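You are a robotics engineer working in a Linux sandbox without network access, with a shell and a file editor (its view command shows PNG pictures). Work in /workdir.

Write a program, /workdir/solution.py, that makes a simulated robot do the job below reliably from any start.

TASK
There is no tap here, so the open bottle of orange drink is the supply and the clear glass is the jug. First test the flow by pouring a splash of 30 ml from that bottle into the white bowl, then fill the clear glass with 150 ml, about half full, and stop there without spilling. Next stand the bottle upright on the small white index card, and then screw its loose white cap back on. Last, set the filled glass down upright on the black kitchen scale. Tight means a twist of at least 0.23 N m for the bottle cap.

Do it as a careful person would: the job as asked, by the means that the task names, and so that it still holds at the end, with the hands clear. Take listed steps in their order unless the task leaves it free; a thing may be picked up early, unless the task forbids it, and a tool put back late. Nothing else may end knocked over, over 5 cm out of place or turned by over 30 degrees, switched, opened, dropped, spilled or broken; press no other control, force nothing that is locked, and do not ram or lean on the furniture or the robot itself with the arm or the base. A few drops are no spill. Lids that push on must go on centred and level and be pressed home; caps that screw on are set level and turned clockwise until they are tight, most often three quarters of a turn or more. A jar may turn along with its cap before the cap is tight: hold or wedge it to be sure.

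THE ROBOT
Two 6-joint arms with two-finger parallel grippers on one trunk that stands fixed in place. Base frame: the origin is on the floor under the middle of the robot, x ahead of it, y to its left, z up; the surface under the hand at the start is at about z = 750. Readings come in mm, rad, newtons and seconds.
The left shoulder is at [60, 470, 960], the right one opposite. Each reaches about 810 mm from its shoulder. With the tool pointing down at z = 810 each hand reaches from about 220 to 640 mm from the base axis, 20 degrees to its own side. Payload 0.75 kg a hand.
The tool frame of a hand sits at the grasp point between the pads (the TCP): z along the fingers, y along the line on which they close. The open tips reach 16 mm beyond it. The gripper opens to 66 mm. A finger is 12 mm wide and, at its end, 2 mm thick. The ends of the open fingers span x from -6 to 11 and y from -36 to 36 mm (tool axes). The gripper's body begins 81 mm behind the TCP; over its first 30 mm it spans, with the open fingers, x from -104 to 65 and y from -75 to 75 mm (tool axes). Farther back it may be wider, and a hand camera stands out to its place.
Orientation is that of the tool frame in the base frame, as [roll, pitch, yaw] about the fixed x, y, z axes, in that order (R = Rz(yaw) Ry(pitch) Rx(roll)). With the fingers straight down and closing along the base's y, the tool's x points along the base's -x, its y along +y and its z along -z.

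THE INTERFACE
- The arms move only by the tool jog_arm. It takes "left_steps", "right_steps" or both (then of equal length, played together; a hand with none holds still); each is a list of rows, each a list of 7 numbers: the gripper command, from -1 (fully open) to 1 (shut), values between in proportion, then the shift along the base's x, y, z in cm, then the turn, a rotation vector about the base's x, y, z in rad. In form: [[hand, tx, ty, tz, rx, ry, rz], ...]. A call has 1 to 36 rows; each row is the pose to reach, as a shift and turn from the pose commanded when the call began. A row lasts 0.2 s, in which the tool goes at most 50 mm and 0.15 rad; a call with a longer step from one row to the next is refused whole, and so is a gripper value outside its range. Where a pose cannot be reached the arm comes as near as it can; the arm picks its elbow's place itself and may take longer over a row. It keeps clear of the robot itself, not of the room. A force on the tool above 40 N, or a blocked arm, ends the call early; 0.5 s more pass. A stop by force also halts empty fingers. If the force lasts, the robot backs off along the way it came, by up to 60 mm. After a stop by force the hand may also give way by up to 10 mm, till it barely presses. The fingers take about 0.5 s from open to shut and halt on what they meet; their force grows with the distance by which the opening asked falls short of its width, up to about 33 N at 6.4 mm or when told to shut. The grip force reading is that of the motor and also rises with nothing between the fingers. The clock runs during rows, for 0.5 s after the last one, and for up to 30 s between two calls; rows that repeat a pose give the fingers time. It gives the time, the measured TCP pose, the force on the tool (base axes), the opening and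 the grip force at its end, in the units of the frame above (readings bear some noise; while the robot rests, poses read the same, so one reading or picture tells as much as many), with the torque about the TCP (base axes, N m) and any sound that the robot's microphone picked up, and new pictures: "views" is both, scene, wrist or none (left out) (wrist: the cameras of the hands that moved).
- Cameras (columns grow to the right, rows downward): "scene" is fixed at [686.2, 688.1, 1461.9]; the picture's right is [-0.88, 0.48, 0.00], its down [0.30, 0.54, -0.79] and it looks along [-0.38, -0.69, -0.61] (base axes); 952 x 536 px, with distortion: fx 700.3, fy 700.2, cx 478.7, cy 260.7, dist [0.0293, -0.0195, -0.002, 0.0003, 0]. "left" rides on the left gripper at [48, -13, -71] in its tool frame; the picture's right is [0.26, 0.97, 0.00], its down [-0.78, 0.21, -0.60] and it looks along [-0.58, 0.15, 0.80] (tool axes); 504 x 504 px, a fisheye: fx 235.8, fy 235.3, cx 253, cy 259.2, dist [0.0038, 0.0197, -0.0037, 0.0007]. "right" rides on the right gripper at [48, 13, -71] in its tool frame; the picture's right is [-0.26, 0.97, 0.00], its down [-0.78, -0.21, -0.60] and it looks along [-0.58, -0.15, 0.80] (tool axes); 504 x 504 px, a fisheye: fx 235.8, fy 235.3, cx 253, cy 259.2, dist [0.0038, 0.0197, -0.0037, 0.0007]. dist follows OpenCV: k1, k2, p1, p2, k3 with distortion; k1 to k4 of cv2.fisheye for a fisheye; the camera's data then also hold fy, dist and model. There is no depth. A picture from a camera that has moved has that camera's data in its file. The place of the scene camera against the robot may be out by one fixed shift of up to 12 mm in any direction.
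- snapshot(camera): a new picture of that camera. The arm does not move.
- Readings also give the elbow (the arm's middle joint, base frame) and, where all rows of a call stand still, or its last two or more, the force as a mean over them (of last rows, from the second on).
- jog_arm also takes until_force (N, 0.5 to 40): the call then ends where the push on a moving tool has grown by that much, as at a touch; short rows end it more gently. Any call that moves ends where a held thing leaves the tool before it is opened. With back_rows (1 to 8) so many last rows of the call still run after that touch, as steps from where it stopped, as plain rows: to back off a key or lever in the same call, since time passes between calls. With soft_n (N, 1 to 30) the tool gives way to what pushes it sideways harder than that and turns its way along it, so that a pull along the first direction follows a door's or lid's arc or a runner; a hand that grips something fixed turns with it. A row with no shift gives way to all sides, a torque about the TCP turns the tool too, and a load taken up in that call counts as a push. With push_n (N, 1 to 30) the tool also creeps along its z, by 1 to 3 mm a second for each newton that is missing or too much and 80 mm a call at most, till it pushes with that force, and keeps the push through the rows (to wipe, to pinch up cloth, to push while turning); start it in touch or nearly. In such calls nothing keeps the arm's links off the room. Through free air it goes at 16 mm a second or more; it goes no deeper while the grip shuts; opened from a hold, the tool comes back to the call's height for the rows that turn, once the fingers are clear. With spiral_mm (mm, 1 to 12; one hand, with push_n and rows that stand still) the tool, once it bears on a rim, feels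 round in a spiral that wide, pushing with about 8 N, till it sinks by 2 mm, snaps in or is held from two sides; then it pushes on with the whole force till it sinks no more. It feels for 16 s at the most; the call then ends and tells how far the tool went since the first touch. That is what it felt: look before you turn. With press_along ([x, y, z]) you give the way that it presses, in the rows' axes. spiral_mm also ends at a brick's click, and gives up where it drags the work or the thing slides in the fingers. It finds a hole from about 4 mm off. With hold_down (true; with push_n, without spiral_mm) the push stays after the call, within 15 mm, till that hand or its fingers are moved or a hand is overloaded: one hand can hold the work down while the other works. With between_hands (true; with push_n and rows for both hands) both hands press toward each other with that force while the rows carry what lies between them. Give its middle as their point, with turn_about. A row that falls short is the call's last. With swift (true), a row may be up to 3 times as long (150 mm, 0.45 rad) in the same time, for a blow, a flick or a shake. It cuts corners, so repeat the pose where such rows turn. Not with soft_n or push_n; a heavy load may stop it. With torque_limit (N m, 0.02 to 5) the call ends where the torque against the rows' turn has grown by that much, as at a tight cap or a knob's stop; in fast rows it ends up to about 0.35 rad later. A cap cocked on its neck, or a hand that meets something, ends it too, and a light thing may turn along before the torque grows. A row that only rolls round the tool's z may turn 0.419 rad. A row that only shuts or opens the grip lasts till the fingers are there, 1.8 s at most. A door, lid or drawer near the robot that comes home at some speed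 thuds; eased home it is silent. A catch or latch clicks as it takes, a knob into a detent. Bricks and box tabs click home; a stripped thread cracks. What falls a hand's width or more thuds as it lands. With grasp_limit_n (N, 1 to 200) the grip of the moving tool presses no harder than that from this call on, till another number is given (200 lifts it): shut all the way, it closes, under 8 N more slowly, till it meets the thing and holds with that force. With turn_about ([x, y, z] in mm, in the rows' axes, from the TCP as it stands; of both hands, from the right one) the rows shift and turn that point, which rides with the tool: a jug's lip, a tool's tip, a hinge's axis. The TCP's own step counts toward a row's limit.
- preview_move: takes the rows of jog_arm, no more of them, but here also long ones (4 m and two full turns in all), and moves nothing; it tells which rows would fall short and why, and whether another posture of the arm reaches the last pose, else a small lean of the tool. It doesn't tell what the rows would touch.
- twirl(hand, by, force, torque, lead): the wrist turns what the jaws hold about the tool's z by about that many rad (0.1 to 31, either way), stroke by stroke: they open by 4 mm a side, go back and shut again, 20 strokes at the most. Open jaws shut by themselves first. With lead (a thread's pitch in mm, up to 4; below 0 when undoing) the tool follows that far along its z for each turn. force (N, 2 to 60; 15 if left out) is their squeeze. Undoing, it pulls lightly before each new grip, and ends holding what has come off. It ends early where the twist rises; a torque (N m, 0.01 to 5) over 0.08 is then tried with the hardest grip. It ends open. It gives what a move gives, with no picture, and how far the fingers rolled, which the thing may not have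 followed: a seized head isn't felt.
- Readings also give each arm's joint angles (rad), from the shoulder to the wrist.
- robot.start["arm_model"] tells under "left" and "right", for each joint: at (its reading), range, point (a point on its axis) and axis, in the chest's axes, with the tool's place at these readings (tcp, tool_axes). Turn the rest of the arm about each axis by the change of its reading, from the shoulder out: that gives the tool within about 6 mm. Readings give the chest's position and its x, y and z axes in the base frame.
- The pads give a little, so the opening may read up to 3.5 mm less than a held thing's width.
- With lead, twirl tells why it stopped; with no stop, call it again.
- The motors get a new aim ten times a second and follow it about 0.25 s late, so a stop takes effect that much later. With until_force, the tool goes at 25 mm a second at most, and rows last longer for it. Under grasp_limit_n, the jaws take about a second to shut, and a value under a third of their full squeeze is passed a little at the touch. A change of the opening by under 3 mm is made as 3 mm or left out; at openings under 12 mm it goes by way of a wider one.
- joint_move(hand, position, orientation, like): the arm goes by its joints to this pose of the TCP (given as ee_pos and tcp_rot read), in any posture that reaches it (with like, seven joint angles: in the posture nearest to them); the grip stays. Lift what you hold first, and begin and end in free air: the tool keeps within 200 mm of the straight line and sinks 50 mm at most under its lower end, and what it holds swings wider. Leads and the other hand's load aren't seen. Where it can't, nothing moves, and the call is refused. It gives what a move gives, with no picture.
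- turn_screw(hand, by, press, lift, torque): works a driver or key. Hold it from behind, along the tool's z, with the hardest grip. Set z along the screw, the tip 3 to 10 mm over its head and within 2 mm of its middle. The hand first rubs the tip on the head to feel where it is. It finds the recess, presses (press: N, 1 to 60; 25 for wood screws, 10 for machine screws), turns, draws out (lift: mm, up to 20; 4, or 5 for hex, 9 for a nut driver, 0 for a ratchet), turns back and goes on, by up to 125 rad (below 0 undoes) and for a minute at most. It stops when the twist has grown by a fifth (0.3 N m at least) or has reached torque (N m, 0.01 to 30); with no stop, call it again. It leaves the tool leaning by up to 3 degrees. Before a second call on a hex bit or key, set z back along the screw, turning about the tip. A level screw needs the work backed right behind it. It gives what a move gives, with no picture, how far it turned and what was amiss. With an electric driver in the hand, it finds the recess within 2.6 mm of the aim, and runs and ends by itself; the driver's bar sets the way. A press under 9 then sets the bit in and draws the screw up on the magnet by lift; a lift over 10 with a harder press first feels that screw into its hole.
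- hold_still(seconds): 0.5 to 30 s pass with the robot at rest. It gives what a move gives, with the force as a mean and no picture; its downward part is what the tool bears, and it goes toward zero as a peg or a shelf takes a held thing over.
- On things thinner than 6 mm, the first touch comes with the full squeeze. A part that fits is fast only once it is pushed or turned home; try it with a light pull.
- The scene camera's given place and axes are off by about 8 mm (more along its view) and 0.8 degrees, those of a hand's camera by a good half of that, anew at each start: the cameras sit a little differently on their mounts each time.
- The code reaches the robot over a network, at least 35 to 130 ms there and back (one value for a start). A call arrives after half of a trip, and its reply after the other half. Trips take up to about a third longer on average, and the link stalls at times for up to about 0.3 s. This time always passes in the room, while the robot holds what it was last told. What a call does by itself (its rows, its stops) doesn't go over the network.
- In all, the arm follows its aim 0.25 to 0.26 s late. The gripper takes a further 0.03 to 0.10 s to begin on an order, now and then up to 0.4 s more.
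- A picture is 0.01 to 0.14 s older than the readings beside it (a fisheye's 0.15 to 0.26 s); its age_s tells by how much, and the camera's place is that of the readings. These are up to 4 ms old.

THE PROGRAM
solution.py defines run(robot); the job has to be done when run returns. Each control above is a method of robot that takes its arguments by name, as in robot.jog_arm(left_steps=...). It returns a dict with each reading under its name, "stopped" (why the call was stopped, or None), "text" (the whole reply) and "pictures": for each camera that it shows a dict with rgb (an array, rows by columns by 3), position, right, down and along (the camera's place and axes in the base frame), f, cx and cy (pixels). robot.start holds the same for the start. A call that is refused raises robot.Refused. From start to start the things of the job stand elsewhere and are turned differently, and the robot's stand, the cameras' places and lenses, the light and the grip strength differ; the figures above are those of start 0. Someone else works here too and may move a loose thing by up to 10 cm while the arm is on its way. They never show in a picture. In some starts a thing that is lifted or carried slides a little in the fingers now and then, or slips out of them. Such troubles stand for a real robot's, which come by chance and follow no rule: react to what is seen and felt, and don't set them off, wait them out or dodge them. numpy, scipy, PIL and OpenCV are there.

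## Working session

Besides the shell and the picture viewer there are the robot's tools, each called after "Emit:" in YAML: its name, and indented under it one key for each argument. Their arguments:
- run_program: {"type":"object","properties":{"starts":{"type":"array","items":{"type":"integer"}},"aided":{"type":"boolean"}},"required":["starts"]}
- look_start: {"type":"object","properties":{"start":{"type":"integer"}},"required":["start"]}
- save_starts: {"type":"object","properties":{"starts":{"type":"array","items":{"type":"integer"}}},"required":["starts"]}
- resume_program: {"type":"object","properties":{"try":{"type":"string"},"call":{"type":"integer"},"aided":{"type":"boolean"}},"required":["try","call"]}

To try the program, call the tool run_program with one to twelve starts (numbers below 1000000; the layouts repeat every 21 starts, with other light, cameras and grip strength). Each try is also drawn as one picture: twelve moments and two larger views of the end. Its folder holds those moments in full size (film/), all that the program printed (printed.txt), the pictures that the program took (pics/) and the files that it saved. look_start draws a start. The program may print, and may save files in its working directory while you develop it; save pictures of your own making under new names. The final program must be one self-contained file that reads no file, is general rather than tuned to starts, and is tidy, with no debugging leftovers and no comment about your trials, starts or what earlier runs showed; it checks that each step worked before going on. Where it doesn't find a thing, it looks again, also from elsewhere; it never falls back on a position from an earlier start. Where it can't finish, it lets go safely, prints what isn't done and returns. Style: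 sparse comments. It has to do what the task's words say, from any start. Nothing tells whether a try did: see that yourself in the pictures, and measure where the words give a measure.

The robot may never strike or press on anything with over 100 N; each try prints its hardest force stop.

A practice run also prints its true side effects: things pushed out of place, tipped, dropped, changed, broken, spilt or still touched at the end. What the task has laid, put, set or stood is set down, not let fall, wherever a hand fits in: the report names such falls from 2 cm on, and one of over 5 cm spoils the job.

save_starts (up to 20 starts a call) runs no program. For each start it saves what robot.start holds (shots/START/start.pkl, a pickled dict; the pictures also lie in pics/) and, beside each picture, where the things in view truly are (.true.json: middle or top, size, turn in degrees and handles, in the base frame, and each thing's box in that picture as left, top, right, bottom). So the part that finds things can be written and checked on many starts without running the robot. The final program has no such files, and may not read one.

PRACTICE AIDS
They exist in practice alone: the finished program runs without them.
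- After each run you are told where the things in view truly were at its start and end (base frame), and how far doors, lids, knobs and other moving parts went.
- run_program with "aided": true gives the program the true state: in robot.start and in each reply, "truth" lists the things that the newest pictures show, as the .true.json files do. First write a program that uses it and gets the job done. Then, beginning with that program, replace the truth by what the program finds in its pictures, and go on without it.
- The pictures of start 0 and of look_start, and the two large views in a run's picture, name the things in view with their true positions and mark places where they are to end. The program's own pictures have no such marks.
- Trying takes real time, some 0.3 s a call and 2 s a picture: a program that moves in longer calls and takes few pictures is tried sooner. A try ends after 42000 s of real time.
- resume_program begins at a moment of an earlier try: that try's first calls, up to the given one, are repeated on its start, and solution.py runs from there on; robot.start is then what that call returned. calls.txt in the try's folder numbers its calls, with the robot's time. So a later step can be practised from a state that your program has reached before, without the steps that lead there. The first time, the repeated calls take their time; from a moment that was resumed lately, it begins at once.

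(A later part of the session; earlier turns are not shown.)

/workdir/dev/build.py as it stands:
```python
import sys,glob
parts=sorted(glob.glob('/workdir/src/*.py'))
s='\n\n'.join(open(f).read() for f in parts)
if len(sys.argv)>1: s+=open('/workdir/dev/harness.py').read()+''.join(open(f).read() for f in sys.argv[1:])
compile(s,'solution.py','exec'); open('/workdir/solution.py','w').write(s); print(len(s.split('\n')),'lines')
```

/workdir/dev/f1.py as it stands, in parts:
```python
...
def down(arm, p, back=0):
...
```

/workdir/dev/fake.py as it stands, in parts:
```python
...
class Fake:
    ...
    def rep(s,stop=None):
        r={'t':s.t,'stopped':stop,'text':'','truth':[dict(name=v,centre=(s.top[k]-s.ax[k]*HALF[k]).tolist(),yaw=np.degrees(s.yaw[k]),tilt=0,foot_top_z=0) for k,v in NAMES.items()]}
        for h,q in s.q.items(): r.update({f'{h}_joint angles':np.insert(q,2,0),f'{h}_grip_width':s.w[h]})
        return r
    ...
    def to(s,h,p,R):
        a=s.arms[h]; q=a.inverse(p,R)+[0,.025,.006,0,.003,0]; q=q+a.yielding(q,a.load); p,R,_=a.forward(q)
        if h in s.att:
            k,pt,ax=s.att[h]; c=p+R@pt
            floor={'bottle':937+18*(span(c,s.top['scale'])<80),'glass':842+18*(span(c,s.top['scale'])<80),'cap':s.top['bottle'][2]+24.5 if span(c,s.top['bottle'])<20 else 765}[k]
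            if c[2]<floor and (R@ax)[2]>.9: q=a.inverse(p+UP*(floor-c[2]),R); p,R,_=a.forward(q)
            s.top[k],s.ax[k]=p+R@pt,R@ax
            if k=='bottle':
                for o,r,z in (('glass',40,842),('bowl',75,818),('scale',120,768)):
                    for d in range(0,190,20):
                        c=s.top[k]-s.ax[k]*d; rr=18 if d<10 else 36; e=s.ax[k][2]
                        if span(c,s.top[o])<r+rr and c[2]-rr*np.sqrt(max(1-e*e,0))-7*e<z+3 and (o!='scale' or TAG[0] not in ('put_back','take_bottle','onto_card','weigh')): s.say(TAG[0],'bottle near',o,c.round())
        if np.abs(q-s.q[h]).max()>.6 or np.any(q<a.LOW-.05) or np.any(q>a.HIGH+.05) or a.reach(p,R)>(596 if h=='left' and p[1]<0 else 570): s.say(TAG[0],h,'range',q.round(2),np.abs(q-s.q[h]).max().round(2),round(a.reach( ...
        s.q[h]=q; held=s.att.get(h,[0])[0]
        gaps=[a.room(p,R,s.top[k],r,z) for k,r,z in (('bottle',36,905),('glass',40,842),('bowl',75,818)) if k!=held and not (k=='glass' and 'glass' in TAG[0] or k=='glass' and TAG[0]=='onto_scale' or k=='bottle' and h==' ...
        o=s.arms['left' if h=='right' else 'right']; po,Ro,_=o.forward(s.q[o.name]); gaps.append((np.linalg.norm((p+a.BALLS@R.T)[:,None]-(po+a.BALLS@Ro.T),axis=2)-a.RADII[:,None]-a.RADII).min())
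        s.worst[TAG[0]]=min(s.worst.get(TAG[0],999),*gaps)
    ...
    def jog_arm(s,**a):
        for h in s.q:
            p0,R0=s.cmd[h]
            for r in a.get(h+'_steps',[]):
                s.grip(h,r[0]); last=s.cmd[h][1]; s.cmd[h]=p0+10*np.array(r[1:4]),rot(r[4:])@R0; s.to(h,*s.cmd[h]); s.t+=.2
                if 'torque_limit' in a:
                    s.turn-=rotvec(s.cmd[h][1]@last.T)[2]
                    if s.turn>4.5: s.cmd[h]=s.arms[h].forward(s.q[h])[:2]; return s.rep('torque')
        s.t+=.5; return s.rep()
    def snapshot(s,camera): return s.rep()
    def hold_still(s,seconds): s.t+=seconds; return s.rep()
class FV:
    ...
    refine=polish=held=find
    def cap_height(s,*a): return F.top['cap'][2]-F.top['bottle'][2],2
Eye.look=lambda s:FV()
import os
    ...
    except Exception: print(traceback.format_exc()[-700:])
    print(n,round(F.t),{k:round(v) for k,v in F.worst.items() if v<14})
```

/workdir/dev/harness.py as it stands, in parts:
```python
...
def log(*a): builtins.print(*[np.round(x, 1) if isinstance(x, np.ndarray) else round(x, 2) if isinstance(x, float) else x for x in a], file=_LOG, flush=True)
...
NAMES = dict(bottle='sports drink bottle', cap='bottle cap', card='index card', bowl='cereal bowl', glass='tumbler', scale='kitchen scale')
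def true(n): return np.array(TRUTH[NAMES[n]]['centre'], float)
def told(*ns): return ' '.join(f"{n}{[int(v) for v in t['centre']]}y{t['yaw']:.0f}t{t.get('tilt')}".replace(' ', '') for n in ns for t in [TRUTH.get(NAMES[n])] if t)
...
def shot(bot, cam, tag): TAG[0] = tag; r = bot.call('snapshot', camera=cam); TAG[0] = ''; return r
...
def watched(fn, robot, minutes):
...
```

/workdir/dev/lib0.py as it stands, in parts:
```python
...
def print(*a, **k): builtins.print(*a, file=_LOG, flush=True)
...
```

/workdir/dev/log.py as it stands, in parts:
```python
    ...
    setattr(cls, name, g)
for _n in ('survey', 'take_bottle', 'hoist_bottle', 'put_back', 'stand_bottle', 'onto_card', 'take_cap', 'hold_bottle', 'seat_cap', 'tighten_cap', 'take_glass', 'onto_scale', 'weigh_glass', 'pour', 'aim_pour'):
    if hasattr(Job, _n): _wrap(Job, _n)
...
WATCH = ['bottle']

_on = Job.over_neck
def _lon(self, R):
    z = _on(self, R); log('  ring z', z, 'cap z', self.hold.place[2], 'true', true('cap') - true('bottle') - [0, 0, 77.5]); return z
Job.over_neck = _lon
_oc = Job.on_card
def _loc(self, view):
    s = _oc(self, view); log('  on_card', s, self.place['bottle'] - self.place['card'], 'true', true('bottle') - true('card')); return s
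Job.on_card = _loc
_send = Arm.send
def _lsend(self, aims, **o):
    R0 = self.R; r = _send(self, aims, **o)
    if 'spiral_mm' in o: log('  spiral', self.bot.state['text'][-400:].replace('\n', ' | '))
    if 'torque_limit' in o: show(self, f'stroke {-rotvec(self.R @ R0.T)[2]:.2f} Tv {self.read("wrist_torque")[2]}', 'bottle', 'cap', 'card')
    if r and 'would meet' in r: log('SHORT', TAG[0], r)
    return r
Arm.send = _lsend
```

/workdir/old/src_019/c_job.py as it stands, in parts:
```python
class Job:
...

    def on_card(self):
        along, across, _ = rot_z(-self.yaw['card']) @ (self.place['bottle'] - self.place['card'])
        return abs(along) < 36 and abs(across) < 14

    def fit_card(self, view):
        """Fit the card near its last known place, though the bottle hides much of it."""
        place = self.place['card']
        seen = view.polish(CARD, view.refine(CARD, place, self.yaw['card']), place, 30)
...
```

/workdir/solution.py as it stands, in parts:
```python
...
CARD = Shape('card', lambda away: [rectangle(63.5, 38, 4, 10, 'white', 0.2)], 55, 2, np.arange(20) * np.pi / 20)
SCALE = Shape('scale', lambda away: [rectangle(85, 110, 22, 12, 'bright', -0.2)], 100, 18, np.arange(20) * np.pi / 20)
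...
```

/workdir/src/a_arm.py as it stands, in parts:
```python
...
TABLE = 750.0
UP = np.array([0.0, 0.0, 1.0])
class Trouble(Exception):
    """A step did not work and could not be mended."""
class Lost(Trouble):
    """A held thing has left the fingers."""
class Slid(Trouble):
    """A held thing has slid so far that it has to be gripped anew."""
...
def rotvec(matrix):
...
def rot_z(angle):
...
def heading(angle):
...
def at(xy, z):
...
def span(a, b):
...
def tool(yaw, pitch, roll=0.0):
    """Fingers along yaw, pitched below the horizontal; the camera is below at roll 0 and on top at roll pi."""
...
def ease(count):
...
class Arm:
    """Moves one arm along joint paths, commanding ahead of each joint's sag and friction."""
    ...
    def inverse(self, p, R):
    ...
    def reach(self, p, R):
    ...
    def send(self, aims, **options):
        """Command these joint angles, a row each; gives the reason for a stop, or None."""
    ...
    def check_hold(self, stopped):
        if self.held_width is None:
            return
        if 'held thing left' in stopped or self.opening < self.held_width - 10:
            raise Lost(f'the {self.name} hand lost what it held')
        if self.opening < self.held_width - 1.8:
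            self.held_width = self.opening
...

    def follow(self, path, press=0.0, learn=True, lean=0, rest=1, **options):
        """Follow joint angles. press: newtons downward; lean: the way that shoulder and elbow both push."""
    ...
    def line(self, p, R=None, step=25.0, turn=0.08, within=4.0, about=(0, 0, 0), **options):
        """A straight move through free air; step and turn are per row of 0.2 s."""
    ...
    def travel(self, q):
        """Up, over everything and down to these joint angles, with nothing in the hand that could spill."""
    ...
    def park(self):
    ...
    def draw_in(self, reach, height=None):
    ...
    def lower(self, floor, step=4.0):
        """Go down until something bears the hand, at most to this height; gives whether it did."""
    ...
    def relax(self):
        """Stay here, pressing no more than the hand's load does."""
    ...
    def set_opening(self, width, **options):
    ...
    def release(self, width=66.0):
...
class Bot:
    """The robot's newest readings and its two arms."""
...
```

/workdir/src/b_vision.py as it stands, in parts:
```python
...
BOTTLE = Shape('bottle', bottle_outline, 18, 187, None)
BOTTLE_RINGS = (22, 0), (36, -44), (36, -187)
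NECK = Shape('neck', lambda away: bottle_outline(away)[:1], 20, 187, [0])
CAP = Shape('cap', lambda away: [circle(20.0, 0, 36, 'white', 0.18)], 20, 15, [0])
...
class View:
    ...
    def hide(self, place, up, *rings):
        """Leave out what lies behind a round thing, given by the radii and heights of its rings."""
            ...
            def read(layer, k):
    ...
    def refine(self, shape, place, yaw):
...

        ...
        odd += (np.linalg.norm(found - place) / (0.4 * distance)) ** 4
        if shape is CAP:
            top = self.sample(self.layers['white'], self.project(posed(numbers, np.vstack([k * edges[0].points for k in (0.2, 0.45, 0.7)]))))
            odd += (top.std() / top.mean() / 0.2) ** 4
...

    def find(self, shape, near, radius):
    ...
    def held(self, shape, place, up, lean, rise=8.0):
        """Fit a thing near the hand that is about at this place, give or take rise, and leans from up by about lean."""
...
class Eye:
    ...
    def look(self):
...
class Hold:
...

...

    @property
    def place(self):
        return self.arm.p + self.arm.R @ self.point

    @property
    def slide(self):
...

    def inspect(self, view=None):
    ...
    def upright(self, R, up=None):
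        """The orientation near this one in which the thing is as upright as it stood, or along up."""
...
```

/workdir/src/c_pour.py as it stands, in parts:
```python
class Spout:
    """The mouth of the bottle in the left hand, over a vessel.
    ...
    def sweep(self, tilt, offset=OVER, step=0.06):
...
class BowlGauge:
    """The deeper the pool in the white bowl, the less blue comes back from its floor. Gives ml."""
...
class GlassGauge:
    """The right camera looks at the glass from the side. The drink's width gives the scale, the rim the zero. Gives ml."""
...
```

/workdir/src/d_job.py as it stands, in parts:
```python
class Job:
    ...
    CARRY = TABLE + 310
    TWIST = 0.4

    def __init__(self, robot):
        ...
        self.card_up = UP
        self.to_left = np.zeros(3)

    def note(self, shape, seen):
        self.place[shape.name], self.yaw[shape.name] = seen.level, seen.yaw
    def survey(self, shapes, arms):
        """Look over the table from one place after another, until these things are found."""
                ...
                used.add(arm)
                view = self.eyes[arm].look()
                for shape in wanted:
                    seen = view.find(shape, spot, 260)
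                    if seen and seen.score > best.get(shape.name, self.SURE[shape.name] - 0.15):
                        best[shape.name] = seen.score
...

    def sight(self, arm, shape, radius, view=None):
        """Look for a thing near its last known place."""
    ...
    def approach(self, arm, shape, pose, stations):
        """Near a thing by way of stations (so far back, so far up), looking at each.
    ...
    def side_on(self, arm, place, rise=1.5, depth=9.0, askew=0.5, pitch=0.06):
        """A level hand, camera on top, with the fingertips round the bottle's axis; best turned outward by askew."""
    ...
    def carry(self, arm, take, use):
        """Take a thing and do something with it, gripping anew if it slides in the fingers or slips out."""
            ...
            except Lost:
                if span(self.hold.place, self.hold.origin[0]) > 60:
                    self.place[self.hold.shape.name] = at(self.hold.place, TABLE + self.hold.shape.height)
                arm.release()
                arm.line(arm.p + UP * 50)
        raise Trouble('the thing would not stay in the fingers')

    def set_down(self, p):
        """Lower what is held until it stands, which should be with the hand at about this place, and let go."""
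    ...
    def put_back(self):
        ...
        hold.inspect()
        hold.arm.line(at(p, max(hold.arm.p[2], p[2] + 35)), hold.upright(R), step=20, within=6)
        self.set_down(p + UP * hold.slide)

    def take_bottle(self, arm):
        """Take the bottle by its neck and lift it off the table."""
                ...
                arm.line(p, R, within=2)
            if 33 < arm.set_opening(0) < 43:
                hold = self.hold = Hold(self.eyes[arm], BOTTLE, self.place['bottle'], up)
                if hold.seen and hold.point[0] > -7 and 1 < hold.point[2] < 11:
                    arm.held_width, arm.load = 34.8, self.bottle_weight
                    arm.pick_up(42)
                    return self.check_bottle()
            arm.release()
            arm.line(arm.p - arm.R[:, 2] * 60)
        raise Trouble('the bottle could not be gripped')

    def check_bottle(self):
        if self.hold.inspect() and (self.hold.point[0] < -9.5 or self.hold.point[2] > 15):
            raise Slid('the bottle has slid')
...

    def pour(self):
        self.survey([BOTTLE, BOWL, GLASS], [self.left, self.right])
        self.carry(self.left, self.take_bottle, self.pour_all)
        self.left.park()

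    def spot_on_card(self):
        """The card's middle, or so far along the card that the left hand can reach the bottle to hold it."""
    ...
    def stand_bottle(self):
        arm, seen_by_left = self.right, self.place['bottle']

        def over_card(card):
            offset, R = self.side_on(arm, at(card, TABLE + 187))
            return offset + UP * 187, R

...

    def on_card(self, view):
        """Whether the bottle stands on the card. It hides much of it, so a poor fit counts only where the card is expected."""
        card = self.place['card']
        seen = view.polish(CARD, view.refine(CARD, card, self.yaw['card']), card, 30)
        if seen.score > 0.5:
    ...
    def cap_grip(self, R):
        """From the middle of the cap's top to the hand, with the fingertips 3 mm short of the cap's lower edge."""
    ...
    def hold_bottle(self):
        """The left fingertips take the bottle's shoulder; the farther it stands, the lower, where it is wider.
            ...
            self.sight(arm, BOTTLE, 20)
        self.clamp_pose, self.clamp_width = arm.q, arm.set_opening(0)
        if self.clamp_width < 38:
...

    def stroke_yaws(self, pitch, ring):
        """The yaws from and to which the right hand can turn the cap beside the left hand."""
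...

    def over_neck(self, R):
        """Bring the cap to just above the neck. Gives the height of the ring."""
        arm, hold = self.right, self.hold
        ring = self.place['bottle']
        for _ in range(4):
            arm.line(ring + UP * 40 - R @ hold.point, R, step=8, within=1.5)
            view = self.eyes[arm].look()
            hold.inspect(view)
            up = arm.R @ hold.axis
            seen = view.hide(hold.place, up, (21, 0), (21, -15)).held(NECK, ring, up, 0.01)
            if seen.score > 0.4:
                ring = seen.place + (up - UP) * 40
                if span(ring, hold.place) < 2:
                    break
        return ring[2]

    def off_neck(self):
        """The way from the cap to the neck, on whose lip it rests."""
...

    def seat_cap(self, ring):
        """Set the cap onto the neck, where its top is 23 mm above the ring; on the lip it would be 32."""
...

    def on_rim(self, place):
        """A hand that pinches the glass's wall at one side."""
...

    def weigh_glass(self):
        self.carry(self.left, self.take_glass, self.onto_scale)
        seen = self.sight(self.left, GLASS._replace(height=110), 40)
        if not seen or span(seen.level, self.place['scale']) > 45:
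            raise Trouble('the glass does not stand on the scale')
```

View /workdir/view/f3.png

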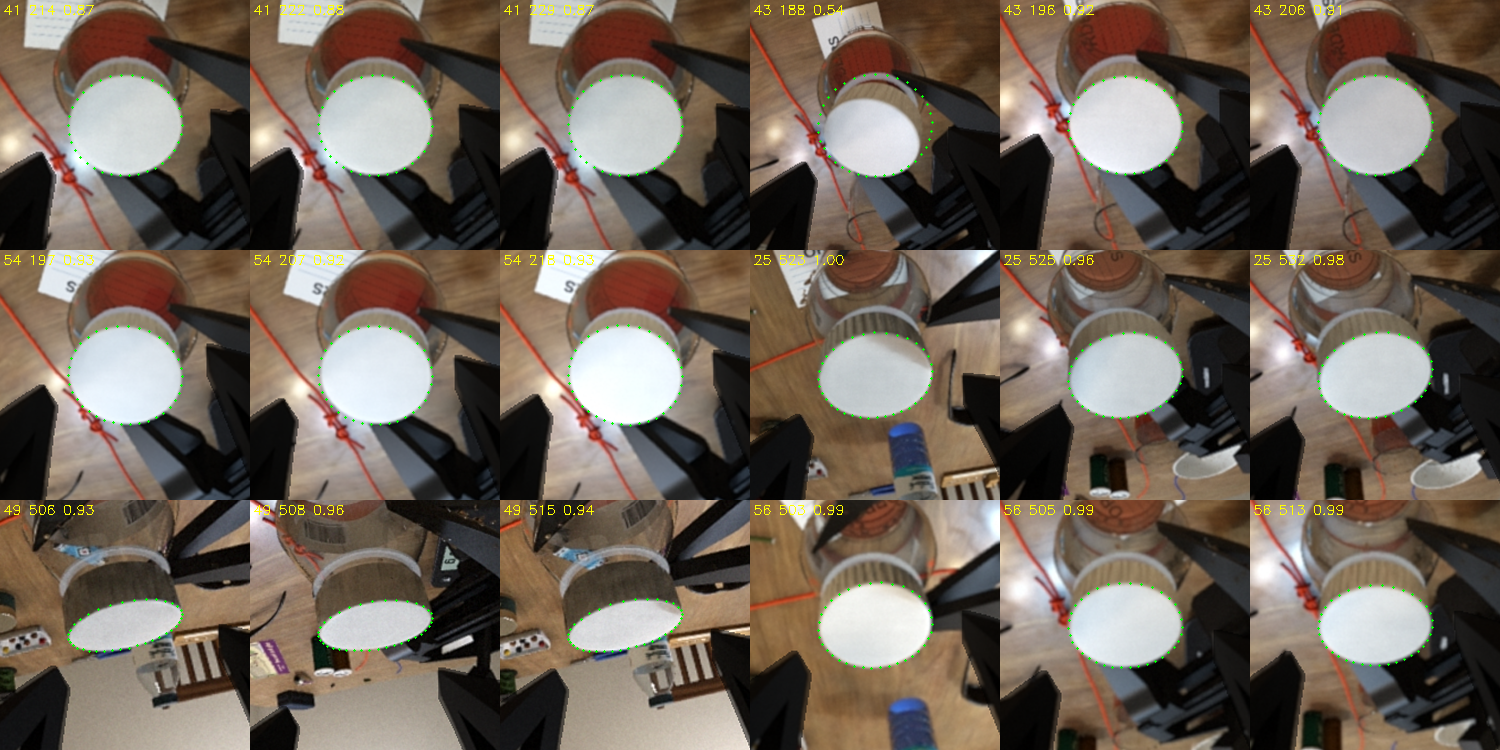

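```bash
cd /workdir; cp -r src old/src_pre22; python3 - <<'E'
import re
p='src/d_job.py'; s=open(p).read()
a=s.index("        self.clamp_pose, self.clamp_width = arm.q"); b=s.index("    def stroke_yaws")
s=s[:a]+'''        arm.set_opening(0)
        ring, self.place['bottle'] = self.place['bottle'], seen_by_right
        return ring

    def hands_off(self):
        self.right.line(self.right.p + UP * 40, within=8)
        self.right.park()
        self.left.release()
        self.left.draw_in(min(520, self.left.reach(self.left.p, self.left.R) - 40))
        self.left.park()

'''+s[b:]
a=s.index("    def over_neck"); b=s.index("    def off_neck")
s=s[:a]+'''    def over_neck(self, R):
        """Bring the cap to just above the neck. Gives the place of the ring."""
        arm, hold = self.right, self.hold
        ring = self.place['bottle']
        for rise in (58, 45, 45):
            arm.line(ring + UP * rise - R @ hold.point, R, step=8, within=3)
            view = self.eyes[arm].look()
            hold.inspect(view)
            up = arm.R @ hold.axis
            seen = view.hide(hold.place, up, (21, 0), (21, -15)).held(NECK, ring, up, 0.01, 12)
            if seen.score > 0.4:
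                ring = seen.place + (up - UP) * rise
                if rise < 50 and span(ring, hold.place) < 5:
                    break
        return ring

'''+s[b:]
a=s.index("    def seat_cap"); b=s.index("    def on_rim")
s=s[:a]+'''    def seat_cap(self, R):
        """Touch the neck's lip with the cap, off to one side, then shift it until it sinks 9 mm lower, onto the thread."""
        arm, hold = self.right, self.hold
        self.approach(arm, BOTTLE, lambda place: (-R @ [25, 0, 75], R), [(0, 0)])
        R = hold.upright(R)
        ring = self.over_neck(R)
        goal, seated = at(ring + 4 * R[:, 1] - R @ hold.point, arm.p[2]), ring[2] + 21
        for attempt in range(12):
            arm.line(goal, step=6, within=1.2)
            before = arm.p
            if not arm.lower(before[2] - 42, 3.0):
                break
            if hold.place[2] < seated:
                self.place['cap'] = hold.place
                return
            seated = max(seated, hold.place[2] - 6)
            goal = at(before + self.off_neck() + 1.2 * (attempt > 1) * heading(2.4 * attempt), arm.p[2] + 6)
            arm.line(at(arm.p, goal[2]), step=6, within=4)
        raise Slid('the cap did not go onto the neck')

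    def over_cap(self, R):
        """Bring the open hand to just above the cap on the bottle. Gives the middle of the cap's top."""
        arm = self.right
        if arm.grip > 0:
            arm.relax()
            arm.release(58)
            arm.line(arm.p + UP * 18, step=10, within=6)
        for rise in (18, 18, 60, 18, 18):
            expected = self.place['cap']
            arm.line(expected + self.cap_grip(R) + UP * rise, R, within=3)
            seen = self.eyes[arm].look().find(CAP._replace(height=210), expected, rise + 8)
            if seen and seen.score > 0.5:
                self.place['cap'] = seen.place
                if rise < 20 and span(seen.place, expected) < 15:
                    return seen.place
        raise Lost('the cap is not on the bottle')

    def turn_cap(self, pose, stroke):
        """One stroke. Near the end of the thread it goes in steps, pressing the bottle down. Gives whether the cap is tight."""
        arm, start, before = self.right, self.right.R, self.turned
        free = float(np.clip(self.SNUG - before, 0, stroke))
        if free > 0.1:
            arm.follow([pose(free * u) for u in [0, 0, *ease(int(free / 0.06) + 1)]], press=3.0)
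            self.turned = before - rotvec(arm.R @ start.T)[2]
            if stroke - free < 0.8:
                return False
        for angle in np.arange(free + 0.12, stroke + 0.01, 0.12):
            clamped = self.left.opening > 40
            stopped = arm.follow([pose(angle)], press=15.0 if clamped else 24.0, rest=2)
            self.turned = before - rotvec(arm.R @ start.T)[2]
            self.twists.append(arm.read('wrist_torque')[2])
            rise = self.twists[-1] - min(self.twists)
            torn_loose = clamped and self.left.opening < 40
            if rise > 0.6 or self.turned > self.TIGHT and (rise > 0.27 or torn_loose):
                return True
            if stopped or torn_loose:
                break
        return False

    def tighten_cap(self, stroke):
        """Turn the cap stroke by stroke. The hand's error differs between the two ends of a stroke, so both are measured."""
        arm = self.right
        initial = rot_z(stroke) @ arm.R
        self.turned, self.twists = 0.0, []
        end, top = self.over_cap(arm.R), self.over_cap(initial)
        shift, clamps = end - top, 1

        def pose(angle):
            R = rot_z(-angle) @ initial
            error = rot_z((stroke - angle) / 2) @ shift * np.sin(angle / 2) / np.sin(stroke / 2)
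            return arm.inverse(top + error + self.cap_grip(R), R)

        for _ in range(int(8 / stroke) + 2):
            if self.left.opening < 40 and clamps < 3:
                clamps += 1
                self.hands_off()
                self.hold_bottle()
                arm.travel(arm.inverse(top + self.cap_grip(initial) + UP * 60, initial))
                top = self.over_cap(initial)
            arm.line(top + self.cap_grip(initial), initial, step=6, within=2)
            if 36 < arm.set_opening(0) < 44 and self.turn_cap(pose, stroke):
                self.over_cap(arm.R)
                return
            self.place['cap'] = top
            top = self.over_cap(initial)
        raise Trouble('the cap did not get tight')

    def screw_on(self):
        arm, hold = self.right, self.hold
        pitch = np.arcsin(-hold.origin[1][2, 2])
        arm.park()
        try:
            first, last = self.stroke_yaws(pitch, self.hold_bottle())
            self.seat_cap(hold.upright(tool(last, pitch)))
            self.tighten_cap(first - last)
        finally:
            self.hands_off()

    def cap_bottle(self):
        self.carry(self.right, self.take_cap, self.screw_on)
        self.approach(self.right, BOTTLE, lambda place: self.side_on(self.right, place), [(70, 45)])
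        if not self.on_card():
            self.stand_bottle()
        self.right.park()

'''+s[b:]
s=s.replace('''            view = self.eyes[arm].look()
            if self.sight(arm, BOTTLE, 40, view) and self.on_card(view.hide(self.place['bottle'], UP, *BOTTLE_RINGS)):
                return
''','''            if self.on_card():
                return
''')
s=s.replace('''    def on_card(self, view):
        """Whether the bottle stands on the card. It hides much of it, so a poor fit counts only where the card is expected."""
        card = self.place['card']
''','''    def on_card(self):
        """Whether the bottle stands on the card. It hides much of it, so a poor fit counts only where the card is expected."""
        view, card = self.eyes[self.right].look(), self.place['card']
        if not self.sight(self.right, BOTTLE, 40, view):
            return False
        view.hide(self.place['bottle'], UP, *BOTTLE_RINGS)
''')
s=s.replace("    TWIST = 0.4\n","    # The cap's thread ends after three quarters of a turn, between these two.\n    SNUG, TIGHT = 4.25, 4.95\n")
s=s.replace("        self.to_left = np.zeros(3)\n","        self.to_left = np.zeros(3)\n        self.turned, self.twists = 0.0, []\n")
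s=s.replace('''        hold.arm.line(at(p, max(hold.arm.p[2], p[2] + 35)), hold.upright(R), step=20, within=6)
''','''        if hold.shape is CAP:
            hold.arm.travel(hold.arm.inverse(p + UP * 35, R))
        hold.arm.line(at(p, max(hold.arm.p[2], p[2] + 35)), hold.upright(R), step=20, within=6)
''')
open(p,'w').write(s)
p='src/a_arm.py'; s=open(p).read()
s=s.replace('''< self.held_width - 10:
            raise Lost''','''< self.held_width - 10:
            self.held_width, self.load = None, 0.0
            raise Lost''')
open(p,'w').write(s)
p='src/b_vision.py'; s=open(p).read()
s=s.replace("        if shape is CAP:\n            top","        if shape.name == 'cap':\n            top")
open(p,'w').write(s)
E
grep -n "held_width" src/*.py
```

```text
src/a_arm.py:98:        self.held_width = None
src/a_arm.py:204:        if self.held_width is None:
src/a_arm.py:206:        if 'held thing left' in stopped or self.opening < self.held_width - 10:
src/a_arm.py:207:            self.held_width, self.load = None, 0.0
src/a_arm.py:209:        if self.opening < self.held_width - 1.8:
src/a_arm.py:210:            self.held_width = self.opening
src/a_arm.py:388:        self.held_width, self.load = None, 0.0
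src/c_pour.py:108:            width, self.arm.held_width = self.arm.held_width, 25.0
src/c_pour.py:110:            self.arm.held_width = width
src/d_job.py:143:        arm.held_width -= 5
src/d_job.py:158:        hold.arm.held_width -= 5
src/d_job.py:174:                    arm.held_width, arm.load = 34.8, self.bottle_weight
src/d_job.py:323:                arm.held_width = arm.opening
src/d_job.py:531:                arm.held_width, arm.load = 0.0, 4.2
```

```bash
cd /workdir; python3 - <<'E'
p='src/d_job.py'; s=open(p).read()
s=s.replace('''                if span(self.hold.place, self.hold.origin[0]) > 60:
                    self.place[self.hold.shape.name] = at(self.hold.place, TABLE + self.hold.shape.height)
                arm.release()
                arm.line(arm.p + UP * 50)
''','''                arm.release()
                arm.line(arm.p + UP * 50)
                if span(arm.p, self.hold.origin[0]) > 60:
                    self.survey([self.hold.shape], [arm, self.left if arm is self.right else self.right])
''')
s=s.replace('''        arm.set_opening(0)
        ring, self.place''','''        arm.set_opening(0)
        if not self.clamped:
            arm.release()
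        ring, self.place''')
s=s.replace('''    def hands_off(self):''','''    @property
    def clamped(self):
        return self.left.grip > 0 and self.left.opening > 40

    def hands_off(self):''')
s=s.replace("clamped = self.left.opening > 40\n","clamped = self.clamped\n").replace("clamped and self.left.opening < 40","clamped and not self.clamped").replace("if self.left.opening < 40 and clamps < 3","if not self.clamped and clamps < 3")
s=s.replace("ring[2] + 21\n","ring[2] + 22\n").replace("heading(2.4 * attempt), arm.p[2] + 6)","heading(2.4 * attempt), arm.p[2] + 11)")
s+='''
    def steps(self):
        yield 'pour 30 ml into the bowl and 150 ml into the glass', self.pour
        yield 'stand the bottle on the card', self.stand_bottle
        yield 'screw the cap on', self.cap_bottle
        yield 'set the glass on the scale', self.weigh_glass

    def give_up(self):
        """Set down what is held and take the hands away."""
        with suppress(Trouble):
            if self.hold and self.hold.arm.held_width is not None:
                self.put_back()
        for arm in (self.right, self.left):
            with suppress(Trouble):
                if arm.held_width is None:
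                    arm.release()
                    arm.park()


def run(robot):
    job = Job(robot)
    steps = list(job.steps())
    for index, (_, step) in enumerate(steps):
        try:
            step()
        except Trouble as trouble:
            job.give_up()
            print(f'Stopped, as {trouble}. Not done:', '; '.join(name for name, _ in steps[index:]))
            return
    print('Done.')
'''
s=s.replace('''    def pour(self):
        self.survey(''','''    def pour(self):
        self.right.park()
        self.survey(''')
s=s.replace('''        arm, seen_by_left = self.right, self.place['bottle']

        def over_card''','''        arm, seen_by_left = self.right, self.place['bottle']
        self.survey([CARD], [self.right, self.left])

        def over_card''')
s=s.replace('''    def cap_bottle(self):
''','''    def cap_bottle(self):
        self.survey([CAP], [self.right, self.left])
''')
s=s.replace('''    def weigh_glass(self):
''','''    def weigh_glass(self):
        self.survey([SCALE], [self.left, self.right])
''')
s=s.replace('''            raise Trouble('the glass does not stand on the scale')
''','''            raise Trouble('the glass does not stand on the scale')
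        self.left.park()
''')
open(p,'w').write(s)
E
sed -n '/def stand_bottle/,/def on_card/p' src/d_job.py; cat dev/tab.py; python3 dev/tab.py 2>/dev/null | head -30
```

```text
    def stand_bottle(self):
        arm, seen_by_left = self.right, self.place['bottle']
        self.survey([CARD], [self.right, self.left])

        def over_card(card):
            offset, R = self.side_on(arm, at(card, TABLE + 187))
            return offset + UP * 187, R

        def take(arm):
            self.card_up = self.approach(arm, CARD, over_card, [(70, 50)])[2]
            self.take_bottle(arm)
            if span(seen_by_left, self.place['bottle']) < 40 and span(seen_by_left, self.place['card']) > 70:
                self.to_left = at(seen_by_left - self.place['bottle'], 0)

        for _ in range(3):
            self.carry(arm, take, self.onto_card)
            if self.on_card():
                return
        raise Trouble('the bottle does not stand on the card')

    def on_card(self):
import json,numpy as np
for s in range(21):
    th={}
    for ss in (s,s+21):
      if ss<40:
        for c in ['scene','left','right']:
            for t in json.load(open(f'shots/{ss}/pics/000_{c}.true.json'))['things']:
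                th.setdefault(t['name'],t)
    L=np.array([60,470]);R=np.array([60,-470])
    o=f'{s:2d}'
    for n,k in (('sports drink bottle','bot'),('cereal bowl','bowl'),('tumbler','gl'),('index card','card'),('bottle cap','cap'),('kitchen scale','sc')):
        c=np.array(th[n]['centre'][:2]);o+=f' {k}({c[0]:.0f},{c[1]:4.0f}) L{np.linalg.norm(c-L):.0f} R{np.linalg.norm(c-R):.0f}'
        if k=='card':o+=f" y{th[n]['yaw']%180:3.0f}"
    print(o)
 0 bot(488,  10) L628 R643 bowl(384, 306) L363 R841 gl(500, 110) L569 R728 card(471,-206) L791 R488 y 90 cap(380, -90) L645 R497 sc(314,  36) L503 R566
 1 bot(504, -92) L716 R583 bowl(391, 302) L371 R840 gl(512,  10) L645 R659 card(480,-200) L791 R499 y 90 cap(380,-140) L689 R460 sc(332,  57) L495 R593
 2 bot(493, -27) L659 R619 bowl(347, 347) L312 R866 gl(488, 177) L519 R776 card(496,-176) L779 R526 y105 cap(380, -90) L645 R497 sc(340,  73) L486 R611
 3 bot(539,  12) L663 R680 bowl(369, 358) L329 R884 gl(536, 209) L543 R829 card(527,-141) L769 R571 y 92 cap(430, -40) L630 R567 sc(365, 120) L464 R664
 4 bot(561, -68) L735 R642 bowl(474, 212) L488 R798 gl(552,  79) L628 R737 card(545,-216) L840 R547 y 94 cap(430,-140) L713 R496 sc(365,  20) L544 R577
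 5 bot(505, -25) L666 R629 bowl(436, 287) L418 R845 gl(481,  66) L583 R682 card(501,-176) L782 R530 y 92 cap(380, -90) L645 R497 sc(289,  66) L464 R583
 6 bot(482, -35) L658 R606 bowl(385, 287) L373 R824 gl(487,  79) L579 R696 card(476,-203) L791 R494 y164 cap(380, -90) L645 R497 sc(315,  70) L474 R597
 7 bot(543,  34) L651 R698 bowl(447, 344) L407 R901 gl(543, 183) L562 R812 card(532,-135) L767 R579 y  3 cap(430, -40) L630 R567 sc(345, 102) L465 R639
 8 bot(499, -95) L716 R577 bowl(391, 320) L363 R857 gl(497,  17) L629 R654 card(480,-200) L791 R499 y 90 cap(380,-140) L689 R460 sc(333,  32) L516 R571
 9 bot(560, -40) L714 R659 bowl(528, 340) L486 R935 gl(532,  61) L625 R710 card(547,-183) L815 R565 y100 cap(430, -90) L671 R530 sc(350,  84) L483 R625
10 bot(545, -39) L703 R649 bowl(463, 281) L445 R852 gl(523, 130) L574 R758 card(530,-150) L778 R569 y 90 cap(430, -90) L671 R530 sc(340,  67) L491 R606
11 bot(554,  -6) L686 R678 bowl(488, 333) L449 R910 gl(540,  90) L612 R738 card(553,-183) L818 R570 y 84 cap(430, -90) L671 R530 sc(386,  69) L517 R630
12 bot(481, -28) L652 R610 bowl(338, 252) L353 R774 gl(490,  94) L571 R709 card(476,-255) L836 R468 y136 cap(380,-140) L689 R460 sc(337,  27) L522 R569
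13 bot(494,   0) L640 R640 bowl(412, 361) L368 R902 gl(490, 126) L551 R735 card(477,-167) L761 R515 y 88 cap(380, -90) L645 R497 sc(315,  70) L474 R597
14 bot(484, -39) L662 R605 bowl(347, 278) L345 R801 gl(504, 136) L556 R751 card(476,-197) L786 R498 y118 cap(380, -90) L645 R497 sc(315,  70) L474 R597
15 bot(510,  10) L644 R658 bowl(416, 350) L376 R894 gl(506, 189) L527 R796 card(480,-100) L708 R560 y 90 cap(380, -40) L602 R536 sc(315, 120) L433 R643
16 bot(510, -40) L680 R622 bowl(343, 316) L322 R835 gl(499,  81) L587 R705 card(480,-150) L749 R528 y 90 cap(380, -90) L645 R497 sc(315,  70) L474 R597
17 bot(537,  33) L647 R693 bowl(410, 394) L358 R932 gl(548, 156) L580 R794 card(525,-142) L769 R569 y 35 cap(430, -40) L630 R567 sc(356, 126) L454 R665
18 bot(508,   5) L646 R653 bowl(388, 385) L339 R916 gl(503, 121) L564 R739 card(480,-150) L749 R528 y 90 cap(380, -90) L645 R497 sc(335,  65) L490 R602
19 bot(491,   7) L633 R643 bowl(420, 397) L367 R939 gl(499, 132) L554 R745 card(480,-149) L748 R529 y 93 cap(380, -40) L602 R536 sc(331, 129) L436 R657
20 bot(496, -29) L663 R620 bowl(384, 258) L387 R797 gl(515,  80) L599 R714 card(473,-246) L827 R470 y152 cap(380,-140) L689 R460 sc(315,  20) L517 R552
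```

```bash
cd /workdir; python3 - <<'E'
p='src/d_job.py'; s=open(p).read()
a=s.index("    def stand_bottle"); b=s.index("    def on_card")
s=s[:a]+'''    def stand_bottle(self):
        arm, seen_by_left = self.right, self.place['bottle']

        def over_card(card):
            offset, R = self.side_on(arm, at(card, TABLE + 187))
            return offset + UP * 187, R

        def take(arm):
            self.take_bottle(arm)
            if span(seen_by_left, self.place['bottle']) < 40 and span(seen_by_left, self.place['card']) > 70:
                self.to_left = at(seen_by_left - self.place['bottle'], 0)

        self.survey([CARD, CAP], [arm, self.left])
        self.card_up = self.approach(arm, CARD, over_card, [(70, 50)])[2]
        self.carry(arm, take, self.onto_card)
        self.mend_stand()

    def mend_stand(self):
        for _ in range(3):
            if self.on_card():
                return
            self.carry(self.right, self.take_bottle, self.onto_card)
        raise Trouble('the bottle does not stand on the card')

'''+s[b:]
s=s.replace("        self.survey([CAP], [self.right, self.left])\n","")
s=s.replace('''        if not self.on_card():
            self.stand_bottle()
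''','''        self.mend_stand()
''')
open(p,'w').write(s)

p='dev/fake.py'; s=open(p).read()
s=s.replace("f'{h}_grip_width':s.w[h]})","f'{h}_grip_width':s.w[h],f'{h}_ft_force':[0,0,0],f'{h}_wrist_torque':[0,0,.1+.45*(s.turn>4.71)]})")
s=s.replace("s.top['bottle'][2]+24.5 if","s.top['bottle'][2]+(23 if span(c,s.top['bottle'])<2.5 or c0[2]<s.top['bottle'][2]+30 else 32) if").replace("k,pt,ax=s.att[h]; c=p+R@pt","k,pt,ax=s.att[h]; c=p+R@pt; c0=s.top[k]")
a=s.index("                if 'torque_limit' in a:"); b=s.index("        s.t+=.5; return s.rep()\n    def snapshot")
s=s[:a]+"                if TAG[0]=='tighten_cap' and h in s.att: s.turn-=rotvec(s.cmd[h][1]@last.T)[2]\n"+s[b:]
s=s.replace("    def cap_height(s,*a): return F.top['cap'][2]-F.top['bottle'][2],2\n","")
s=s.replace("print(n,round(F.t),","print(n,round(F.t),'turn %.2f'%F.turn,")
open(p,'w').write(s)
E
cat > dev/fakepour.py <<'E'
# first-order flow model for the stand-in
FV.tcp=property(lambda s:np.zeros(3)); FV.centre=np.zeros(3)
def _flow(s,dt):
    if not hasattr(s,'ml'): s.ml=dict(bowl=0.,glass=0.); s.hist=[(0,dict(s.ml))]
    th=np.degrees(np.arccos(np.clip(s.ax['bottle'][2],-1,1)))
    for _ in range(10):
        ex=(th-ONSET)*21-sum(s.ml.values()); k='bowl' if span(s.top['bottle'],s.top['bowl'])<60 else 'glass'
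        s.ml[k]+=max(ex,0)/3.5*dt/10
    s.clock=getattr(s,'clock',0)+dt; s.hist.append((s.clock,dict(s.ml)))
_jog=Fake.jog_arm
def _j(s,**a):
    _flow(s,.3); s.t+=.3; key=[k for k in a if 'steps' in k][0]; r=None
    if key=='left_steps' and s.ax['bottle'][2]<.5:
        p0,R0=s.cmd['left']
        for row in a[key]: s.cmd['left']=p0,R0; _jog(s,left_steps=[row]); s.t-=.5; _flow(s,.2)
        s.t+=.5; _flow(s,.5); return s.rep()
    return _jog(s,**a)
Fake.jog_arm=_j; ONSET=float(os.environ.get('ONSET',79))
def _seen(k):
    _flow(F,.17); F.t+=.17
    return [m for t,m in F.hist if t<=F.clock-.3][-1][k]+np.random.randn()*.4
BowlGauge.__call__=lambda s:_seen('bowl'); GlassGauge.__call__=lambda s:max(_seen('glass'),40)
_go=go
def go(r):
    _go(r)
    if hasattr(F,'ml'): print({k:round(v,1) for k,v in F.ml.items()},'wet s',round(sum(b[0]-a[0] for a,b in zip(F.hist,F.hist[1:]) if a[1]!=b[1])),end=' ')
E
python3 - <<'E'
p='/workdir/dev/log.py'; s=open(p).read()
s=s.replace("'pour', 'aim_pour')","'pour', 'hands_off', 'cap_bottle', 'watch_glass')")
a=s.index("_on = Job.over_neck")
s=s[:a]+'''_on = Job.over_neck
def _lon(self, R):
    z = _on(self, R); log('  ring-cap', z - self.hold.place, 'true', true('bottle') + [0, 0, 77.5] - true('cap')); return z
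Job.over_neck = _lon
_on2 = Job.off_neck
def _lon2(self):
    d = _on2(self); log('  off_neck', d, 'true', true('bottle') - true('cap') + [0, 0, 77.5], told('cap', 'bottle')); return d
Job.off_neck = _lon2
_oc = Job.on_card
def _loc(self):
    s = _oc(self); log('  on_card', s, self.place['bottle'] - self.place['card'], 'true', true('bottle') - true('card')); return s
Job.on_card = _loc
_tc = Job.turn_cap
def _ltc(self, pose, stroke):
    n = len(self.twists); r = _tc(self, pose, stroke)
    log('STROKE', r, 'of', stroke, 'turned', float(self.turned), 'twists', np.round(self.twists[n:], 2).tolist(), 'left', self.left.opening, 'F', self.right.read('ft_force'), told('bottle', 'cap', 'card')); return r
Job.turn_cap = _ltc
_send = Arm.send
def _lsend(self, aims, **o):
    r = _send(self, aims, **o)
    if r and 'would meet' in r: log('SHORT', TAG[0], r)
    return r
Arm.send = _lsend
_ti = Trouble.__init__
def _lti(self, *a): log('TROUBLE', type(self).__name__, TAG[0], *a); _ti(self, *a)
Trouble.__init__ = _lti
JOB = []; NCALL = []
_c2 = Bot.call
def _c3(self, control, **a): NCALL.append(0); return _c2(self, control, **a)
Bot.call = _c3
_si = Spout.__init__
def _lsi(self, *a): _si(self, *a); JOB[0].sp = self
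Spout.__init__ = _lsi
def _gauged(cls):
    f = cls.__call__
    def g(self):
        old = TAG[0]; TAG[0] = 'G' + cls.__name__[0]; v = f(self); TAG[0] = old; sp = JOB[0].sp; t = TRUTH.get(NAMES['bottle'], {})
        log('  gauge', cls.__name__[0], len(NCALL) - 1, sp.arm.bot.state['t'], 'ml', float(v), 'tilt', np.degrees(sp.tilt), t.get('tilt'), 'g', sp.arm.opening, 'wall', round(time.time() - T0)); return v
    cls.__call__ = g
_gauged(BowlGauge); _gauged(GlassGauge)
def steps(robot, before=None):
    j = Job(robot); JOB[:] = [j]
    for (name, step), watch in zip(j.steps(), (['bottle'], ['bottle', 'card'], ['bottle', 'cap'], ['glass'])):
        WATCH[:] = watch; step(); log('DID', name, j.bot.state['t'], told(*NAMES))
        if 'card' in name: log('STOOD spot', j.spot_on_card() - j.place['card'], 'to_left', j.to_left)
    return j
'''
open(p,'w').write(s)
E
cat > dev/f6.py <<'E'
# dry run: tilt to 70 deg only; in some starts the left hand lets go after the first stroke
def _dry(self, gauge):
    TAG[0] = 'dry'; self.sweep(1.21, step=0.035); gauge(); self.arm.send([self.arm.aim] * 15); gauge(); TAG[0] = 'dry'; self.hold.inspect()
    shot(self.arm.bot, 'scene', 'dryscene'); TAG[0] = 'pour'
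    log('DRY', self.shape.name, 'point', self.hold.point, 'axis', np.degrees(self.hold.axis), 'g', self.arm.opening, 'q', self.arm.q, told('bottle', self.shape.name))
    JOB[0].bottle_weight += 0.01 * gauge.TARGET
    return True
Spout.pour = _dry
_tc3 = Job.turn_cap
def _force(self, pose, stroke):
    first = self.turned == 0; r = _tc3(self, pose, stroke)
    if first and int(self.bot.robot.start['left_ee_pos'][0]) % 3 == 0: log('FORCED release'); self.left.release()
    return r
Job.turn_cap = _force
def go(robot): steps(robot)
def run(robot): watched(go, robot, 45)
E
cat > dev/f7.py <<'E'
def go(robot): steps(robot)
def run(robot): watched(go, robot, 170)
E
python3 dev/build.py dev/log.py dev/f7.py; cd tmp; timeout 550 python3 ../dev/fake.py $(seq 0 20) 2>&1 | cut -c1-230 | tail -70
```

```text
1631 lines
  !! pour bottle near glass [502. 183. 861.] ['steps', 'pour', 'pour_all', 'leave', 'sweep', '_c3', '_j']
  !! put_back bottle near glass [503. 109. 847.] ['steps', 'pour', 'pour_all', 'put_back', 'line', '_c3', '_j']
{'bowl': np.float64(31.7), 'glass': np.float64(147.3)} wet s 25 0 500 turn 4.97 {}
  !! pour bottle near glass [522.  82. 861.] ['steps', 'pour', 'pour_all', 'leave', 'sweep', '_c3', '_j']
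  !! put_back bottle near glass [516.   8. 846.] ['steps', 'pour', 'pour_all', 'put_back', 'line', '_c3', '_j']
{'bowl': np.float64(27.0), 'glass': np.float64(145.3)} wet s 23 1 505 turn 4.97 {}
  !! pour bottle near glass [484. 249. 862.] ['steps', 'pour', 'pour_all', 'leave', 'sweep', '_c3', '_j']
  !! put_back bottle near glass [492. 177. 848.] ['steps', 'pour', 'pour_all', 'put_back', 'line', '_c3', '_j']
{'bowl': np.float64(33.0), 'glass': np.float64(148.1)} wet s 25 2 489 turn 4.97 {}
  !! pour bottle near glass [524. 281. 859.] ['steps', 'pour', 'pour_all', 'leave', 'sweep', '_c3', '_j']
  !! put_back bottle near glass [538. 210. 848.] ['steps', 'pour', 'pour_all', 'put_back', 'line', '_c3', '_j']
{'bowl': np.float64(32.3), 'glass': np.float64(148.0)} wet s 26 3 476 turn 4.96 {'seat_cap': 14, 'tighten_cap': 11}
  !! pour bottle near glass [553. 152. 860.] ['steps', 'pour', 'pour_all', 'leave', 'sweep', '_c3', '_j']
  !! put_back bottle near glass [557.  78. 846.] ['steps', 'pour', 'pour_all', 'put_back', 'line', '_c3', '_j']
{'bowl': np.float64(26.2), 'glass': np.float64(144.4)} wet s 22 4 504 turn 4.96 {'take_glass': 3}
  !! pour bottle near glass [489. 138. 861.] ['steps', 'pour', 'pour_all', 'leave', 'sweep', '_c3', '_j']
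  !! put_back bottle near glass [489.  66. 847.] ['steps', 'pour', 'pour_all', 'put_back', 'line', '_c3', '_j']
{'bowl': np.float64(31.7), 'glass': np.float64(147.4)} wet s 25 5 485 turn 4.96 {}
  !! pour bottle near glass [493. 151. 862.] ['steps', 'pour', 'pour_all', 'leave', 'sweep', '_c3', '_j']
  !! put_back bottle near glass [491.  78. 847.] ['steps', 'pour', 'pour_all', 'put_back', 'line', '_c3', '_j']
{'bowl': np.float64(33.2), 'glass': np.float64(147.8)} wet s 26 6 502 turn 4.97 {}
  !! pour bottle near glass [534. 255. 862.] ['steps', 'pour', 'pour_all', 'leave', 'sweep', '_c3', '_j']
  !! put_back bottle near glass [546. 184. 847.] ['steps', 'pour', 'pour_all', 'put_back', 'line', '_c3', '_j']
{'bowl': np.float64(25.8), 'glass': np.float64(145.1)} wet s 23 7 475 turn 4.96 {'seat_cap': 11, 'tighten_cap': 9}
  !! pour bottle near glass [508.  89. 861.] ['steps', 'pour', 'pour_all', 'leave', 'sweep', '_c3', '_j']
  !! put_back bottle near glass [503.  17. 846.] ['steps', 'pour', 'pour_all', 'put_back', 'line', '_c3', '_j']
{'bowl': np.float64(22.5), 'glass': np.float64(143.8)} wet s 20 8 499 turn 4.97 {}
  !! pour bottle near glass [536. 134. 860.] ['steps', 'pour', 'pour_all', 'leave', 'sweep', '_c3', '_j']
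  !! put_back bottle near glass [540.  60. 846.] ['steps', 'pour', 'pour_all', 'put_back', 'line', '_c3', '_j']
{'bowl': np.float64(34.1), 'glass': np.float64(148.2)} wet s 27 9 511 turn 4.96 {'seat_cap': 14, 'tighten_cap': 12}
  !! pour bottle near glass [521. 203. 860.] ['steps', 'pour', 'pour_all', 'leave', 'sweep', '_c3', '_j']
  !! put_back bottle near glass [528. 131. 847.] ['steps', 'pour', 'pour_all', 'put_back', 'line', '_c3', '_j']
{'bowl': np.float64(22.0), 'glass': np.float64(140.8)} wet s 19 10 474 turn 4.96 {'seat_cap': 13, 'tighten_cap': 11}
  !! pour bottle near glass [541. 163. 860.] ['steps', 'pour', 'pour_all', 'leave', 'sweep', '_c3', '_j']
  !! put_back bottle near glass [546.  90. 846.] ['steps', 'pour', 'pour_all', 'put_back', 'line', '_c3', '_j']
{'bowl': np.float64(21.7), 'glass': np.float64(140.7)} wet s 19 11 496 turn 4.96 {'seat_cap': 10, 'tighten_cap': 7}
  !! pour bottle near glass [494. 166. 861.] ['steps', 'pour', 'pour_all', 'leave', 'sweep', '_c3', '_j']
  !! put_back bottle near glass [494.  93. 847.] ['steps', 'pour', 'pour_all', 'put_back', 'line', '_c3', '_j']
{'bowl': np.float64(25.5), 'glass': np.float64(144.4)} wet s 22 12 502 turn 4.97 {}
  !! pour bottle near glass [491. 199. 859.] ['steps', 'pour', 'pour_all', 'leave', 'sweep', '_c3', '_j']
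  !! put_back bottle near glass [495. 124. 848.] ['steps', 'pour', 'pour_all', 'put_back', 'line', '_c3', '_j']
{'bowl': np.float64(25.7), 'glass': np.float64(145.2)} wet s 23 13 476 turn 4.97 {}
  !! pour bottle near glass [503. 209. 859.] ['steps', 'pour', 'pour_all', 'leave', 'sweep', '_c3', '_j']
  !! put_back bottle near glass [506. 136. 847.] ['steps', 'pour', 'pour_all', 'put_back', 'line', '_c3', '_j']
{'bowl': np.float64(25.8), 'glass': np.float64(145.1)} wet s 24 14 495 turn 4.97 {}
  !! pour bottle near glass [499. 261. 861.] ['steps', 'pour', 'pour_all', 'leave', 'sweep', '_c3', '_j']
  !! put_back bottle near glass [509. 189. 848.] ['steps', 'pour', 'pour_all', 'put_back', 'line', '_c3', '_j']
{'bowl': np.float64(32.1), 'glass': np.float64(147.3)} wet s 25 15 465 turn 4.96 {'seat_cap': 13, 'tighten_cap': 12}
  !! pour bottle near glass [504. 154. 862.] ['steps', 'pour', 'pour_all', 'leave', 'sweep', '_c3', '_j']
  !! put_back bottle near glass [505.  80. 847.] ['steps', 'pour', 'pour_all', 'put_back', 'line', '_c3', '_j']
{'bowl': np.float64(22.3), 'glass': np.float64(143.7)} wet s 20 16 467 turn 4.97 {}
  !! pour bottle near glass [543. 217. 856.] ['steps', 'pour', 'pour_all', 'leave', 'sweep', '_c3', '_j']
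  !! put_back bottle near glass [550. 155. 847.] ['steps', 'pour', 'pour_all', 'put_back', 'line', '_c3', '_j']
{'bowl': np.float64(26.9), 'glass': np.float64(145.5)} wet s 23 17 479 turn 4.96 {'seat_cap': 13, 'tighten_cap': 11}
  !! pour bottle near glass [504. 194. 861.] ['steps', 'pour', 'pour_all', 'leave', 'sweep', '_c3', '_j']
  !! put_back bottle near glass [508. 121. 847.] ['steps', 'pour', 'pour_all', 'put_back', 'line', '_c3', '_j']
{'bowl': np.float64(32.7), 'glass': np.float64(147.9)} wet s 25 18 465 turn 4.96 {}
  !! pour right range [ 1.08  0.49  0.76 -0.    1.91  1.07] 0.0 582 ['steps', 'pour', 'park', 'travel', 'draw_in', 'stretch', 'swing', 'take_over', '_c3', 'joint_move']
  !! pour bottle near glass [499. 205. 859.] ['steps', 'pour', 'pour_all', 'leave', 'sweep', '_c3', '_j']
  !! put_back bottle near glass [502. 131. 848.] ['steps', 'pour', 'pour_all', 'put_back', 'line', '_c3', '_j']
{'bowl': np.float64(28.7), 'glass': np.float64(146.4)} wet s 26 19 474 turn 4.96 {}
  !! pour bottle near glass [519. 152. 861.] ['steps', 'pour', 'pour_all', 'leave', 'sweep', '_c3', '_j']
  !! put_back bottle near glass [518.  80. 847.] ['steps', 'pour', 'pour_all', 'put_back', 'line', '_c3', '_j']
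{'bowl': np.float64(31.7), 'glass': np.float64(147.6)} wet s 25 20 500 turn 4.97 {}
```

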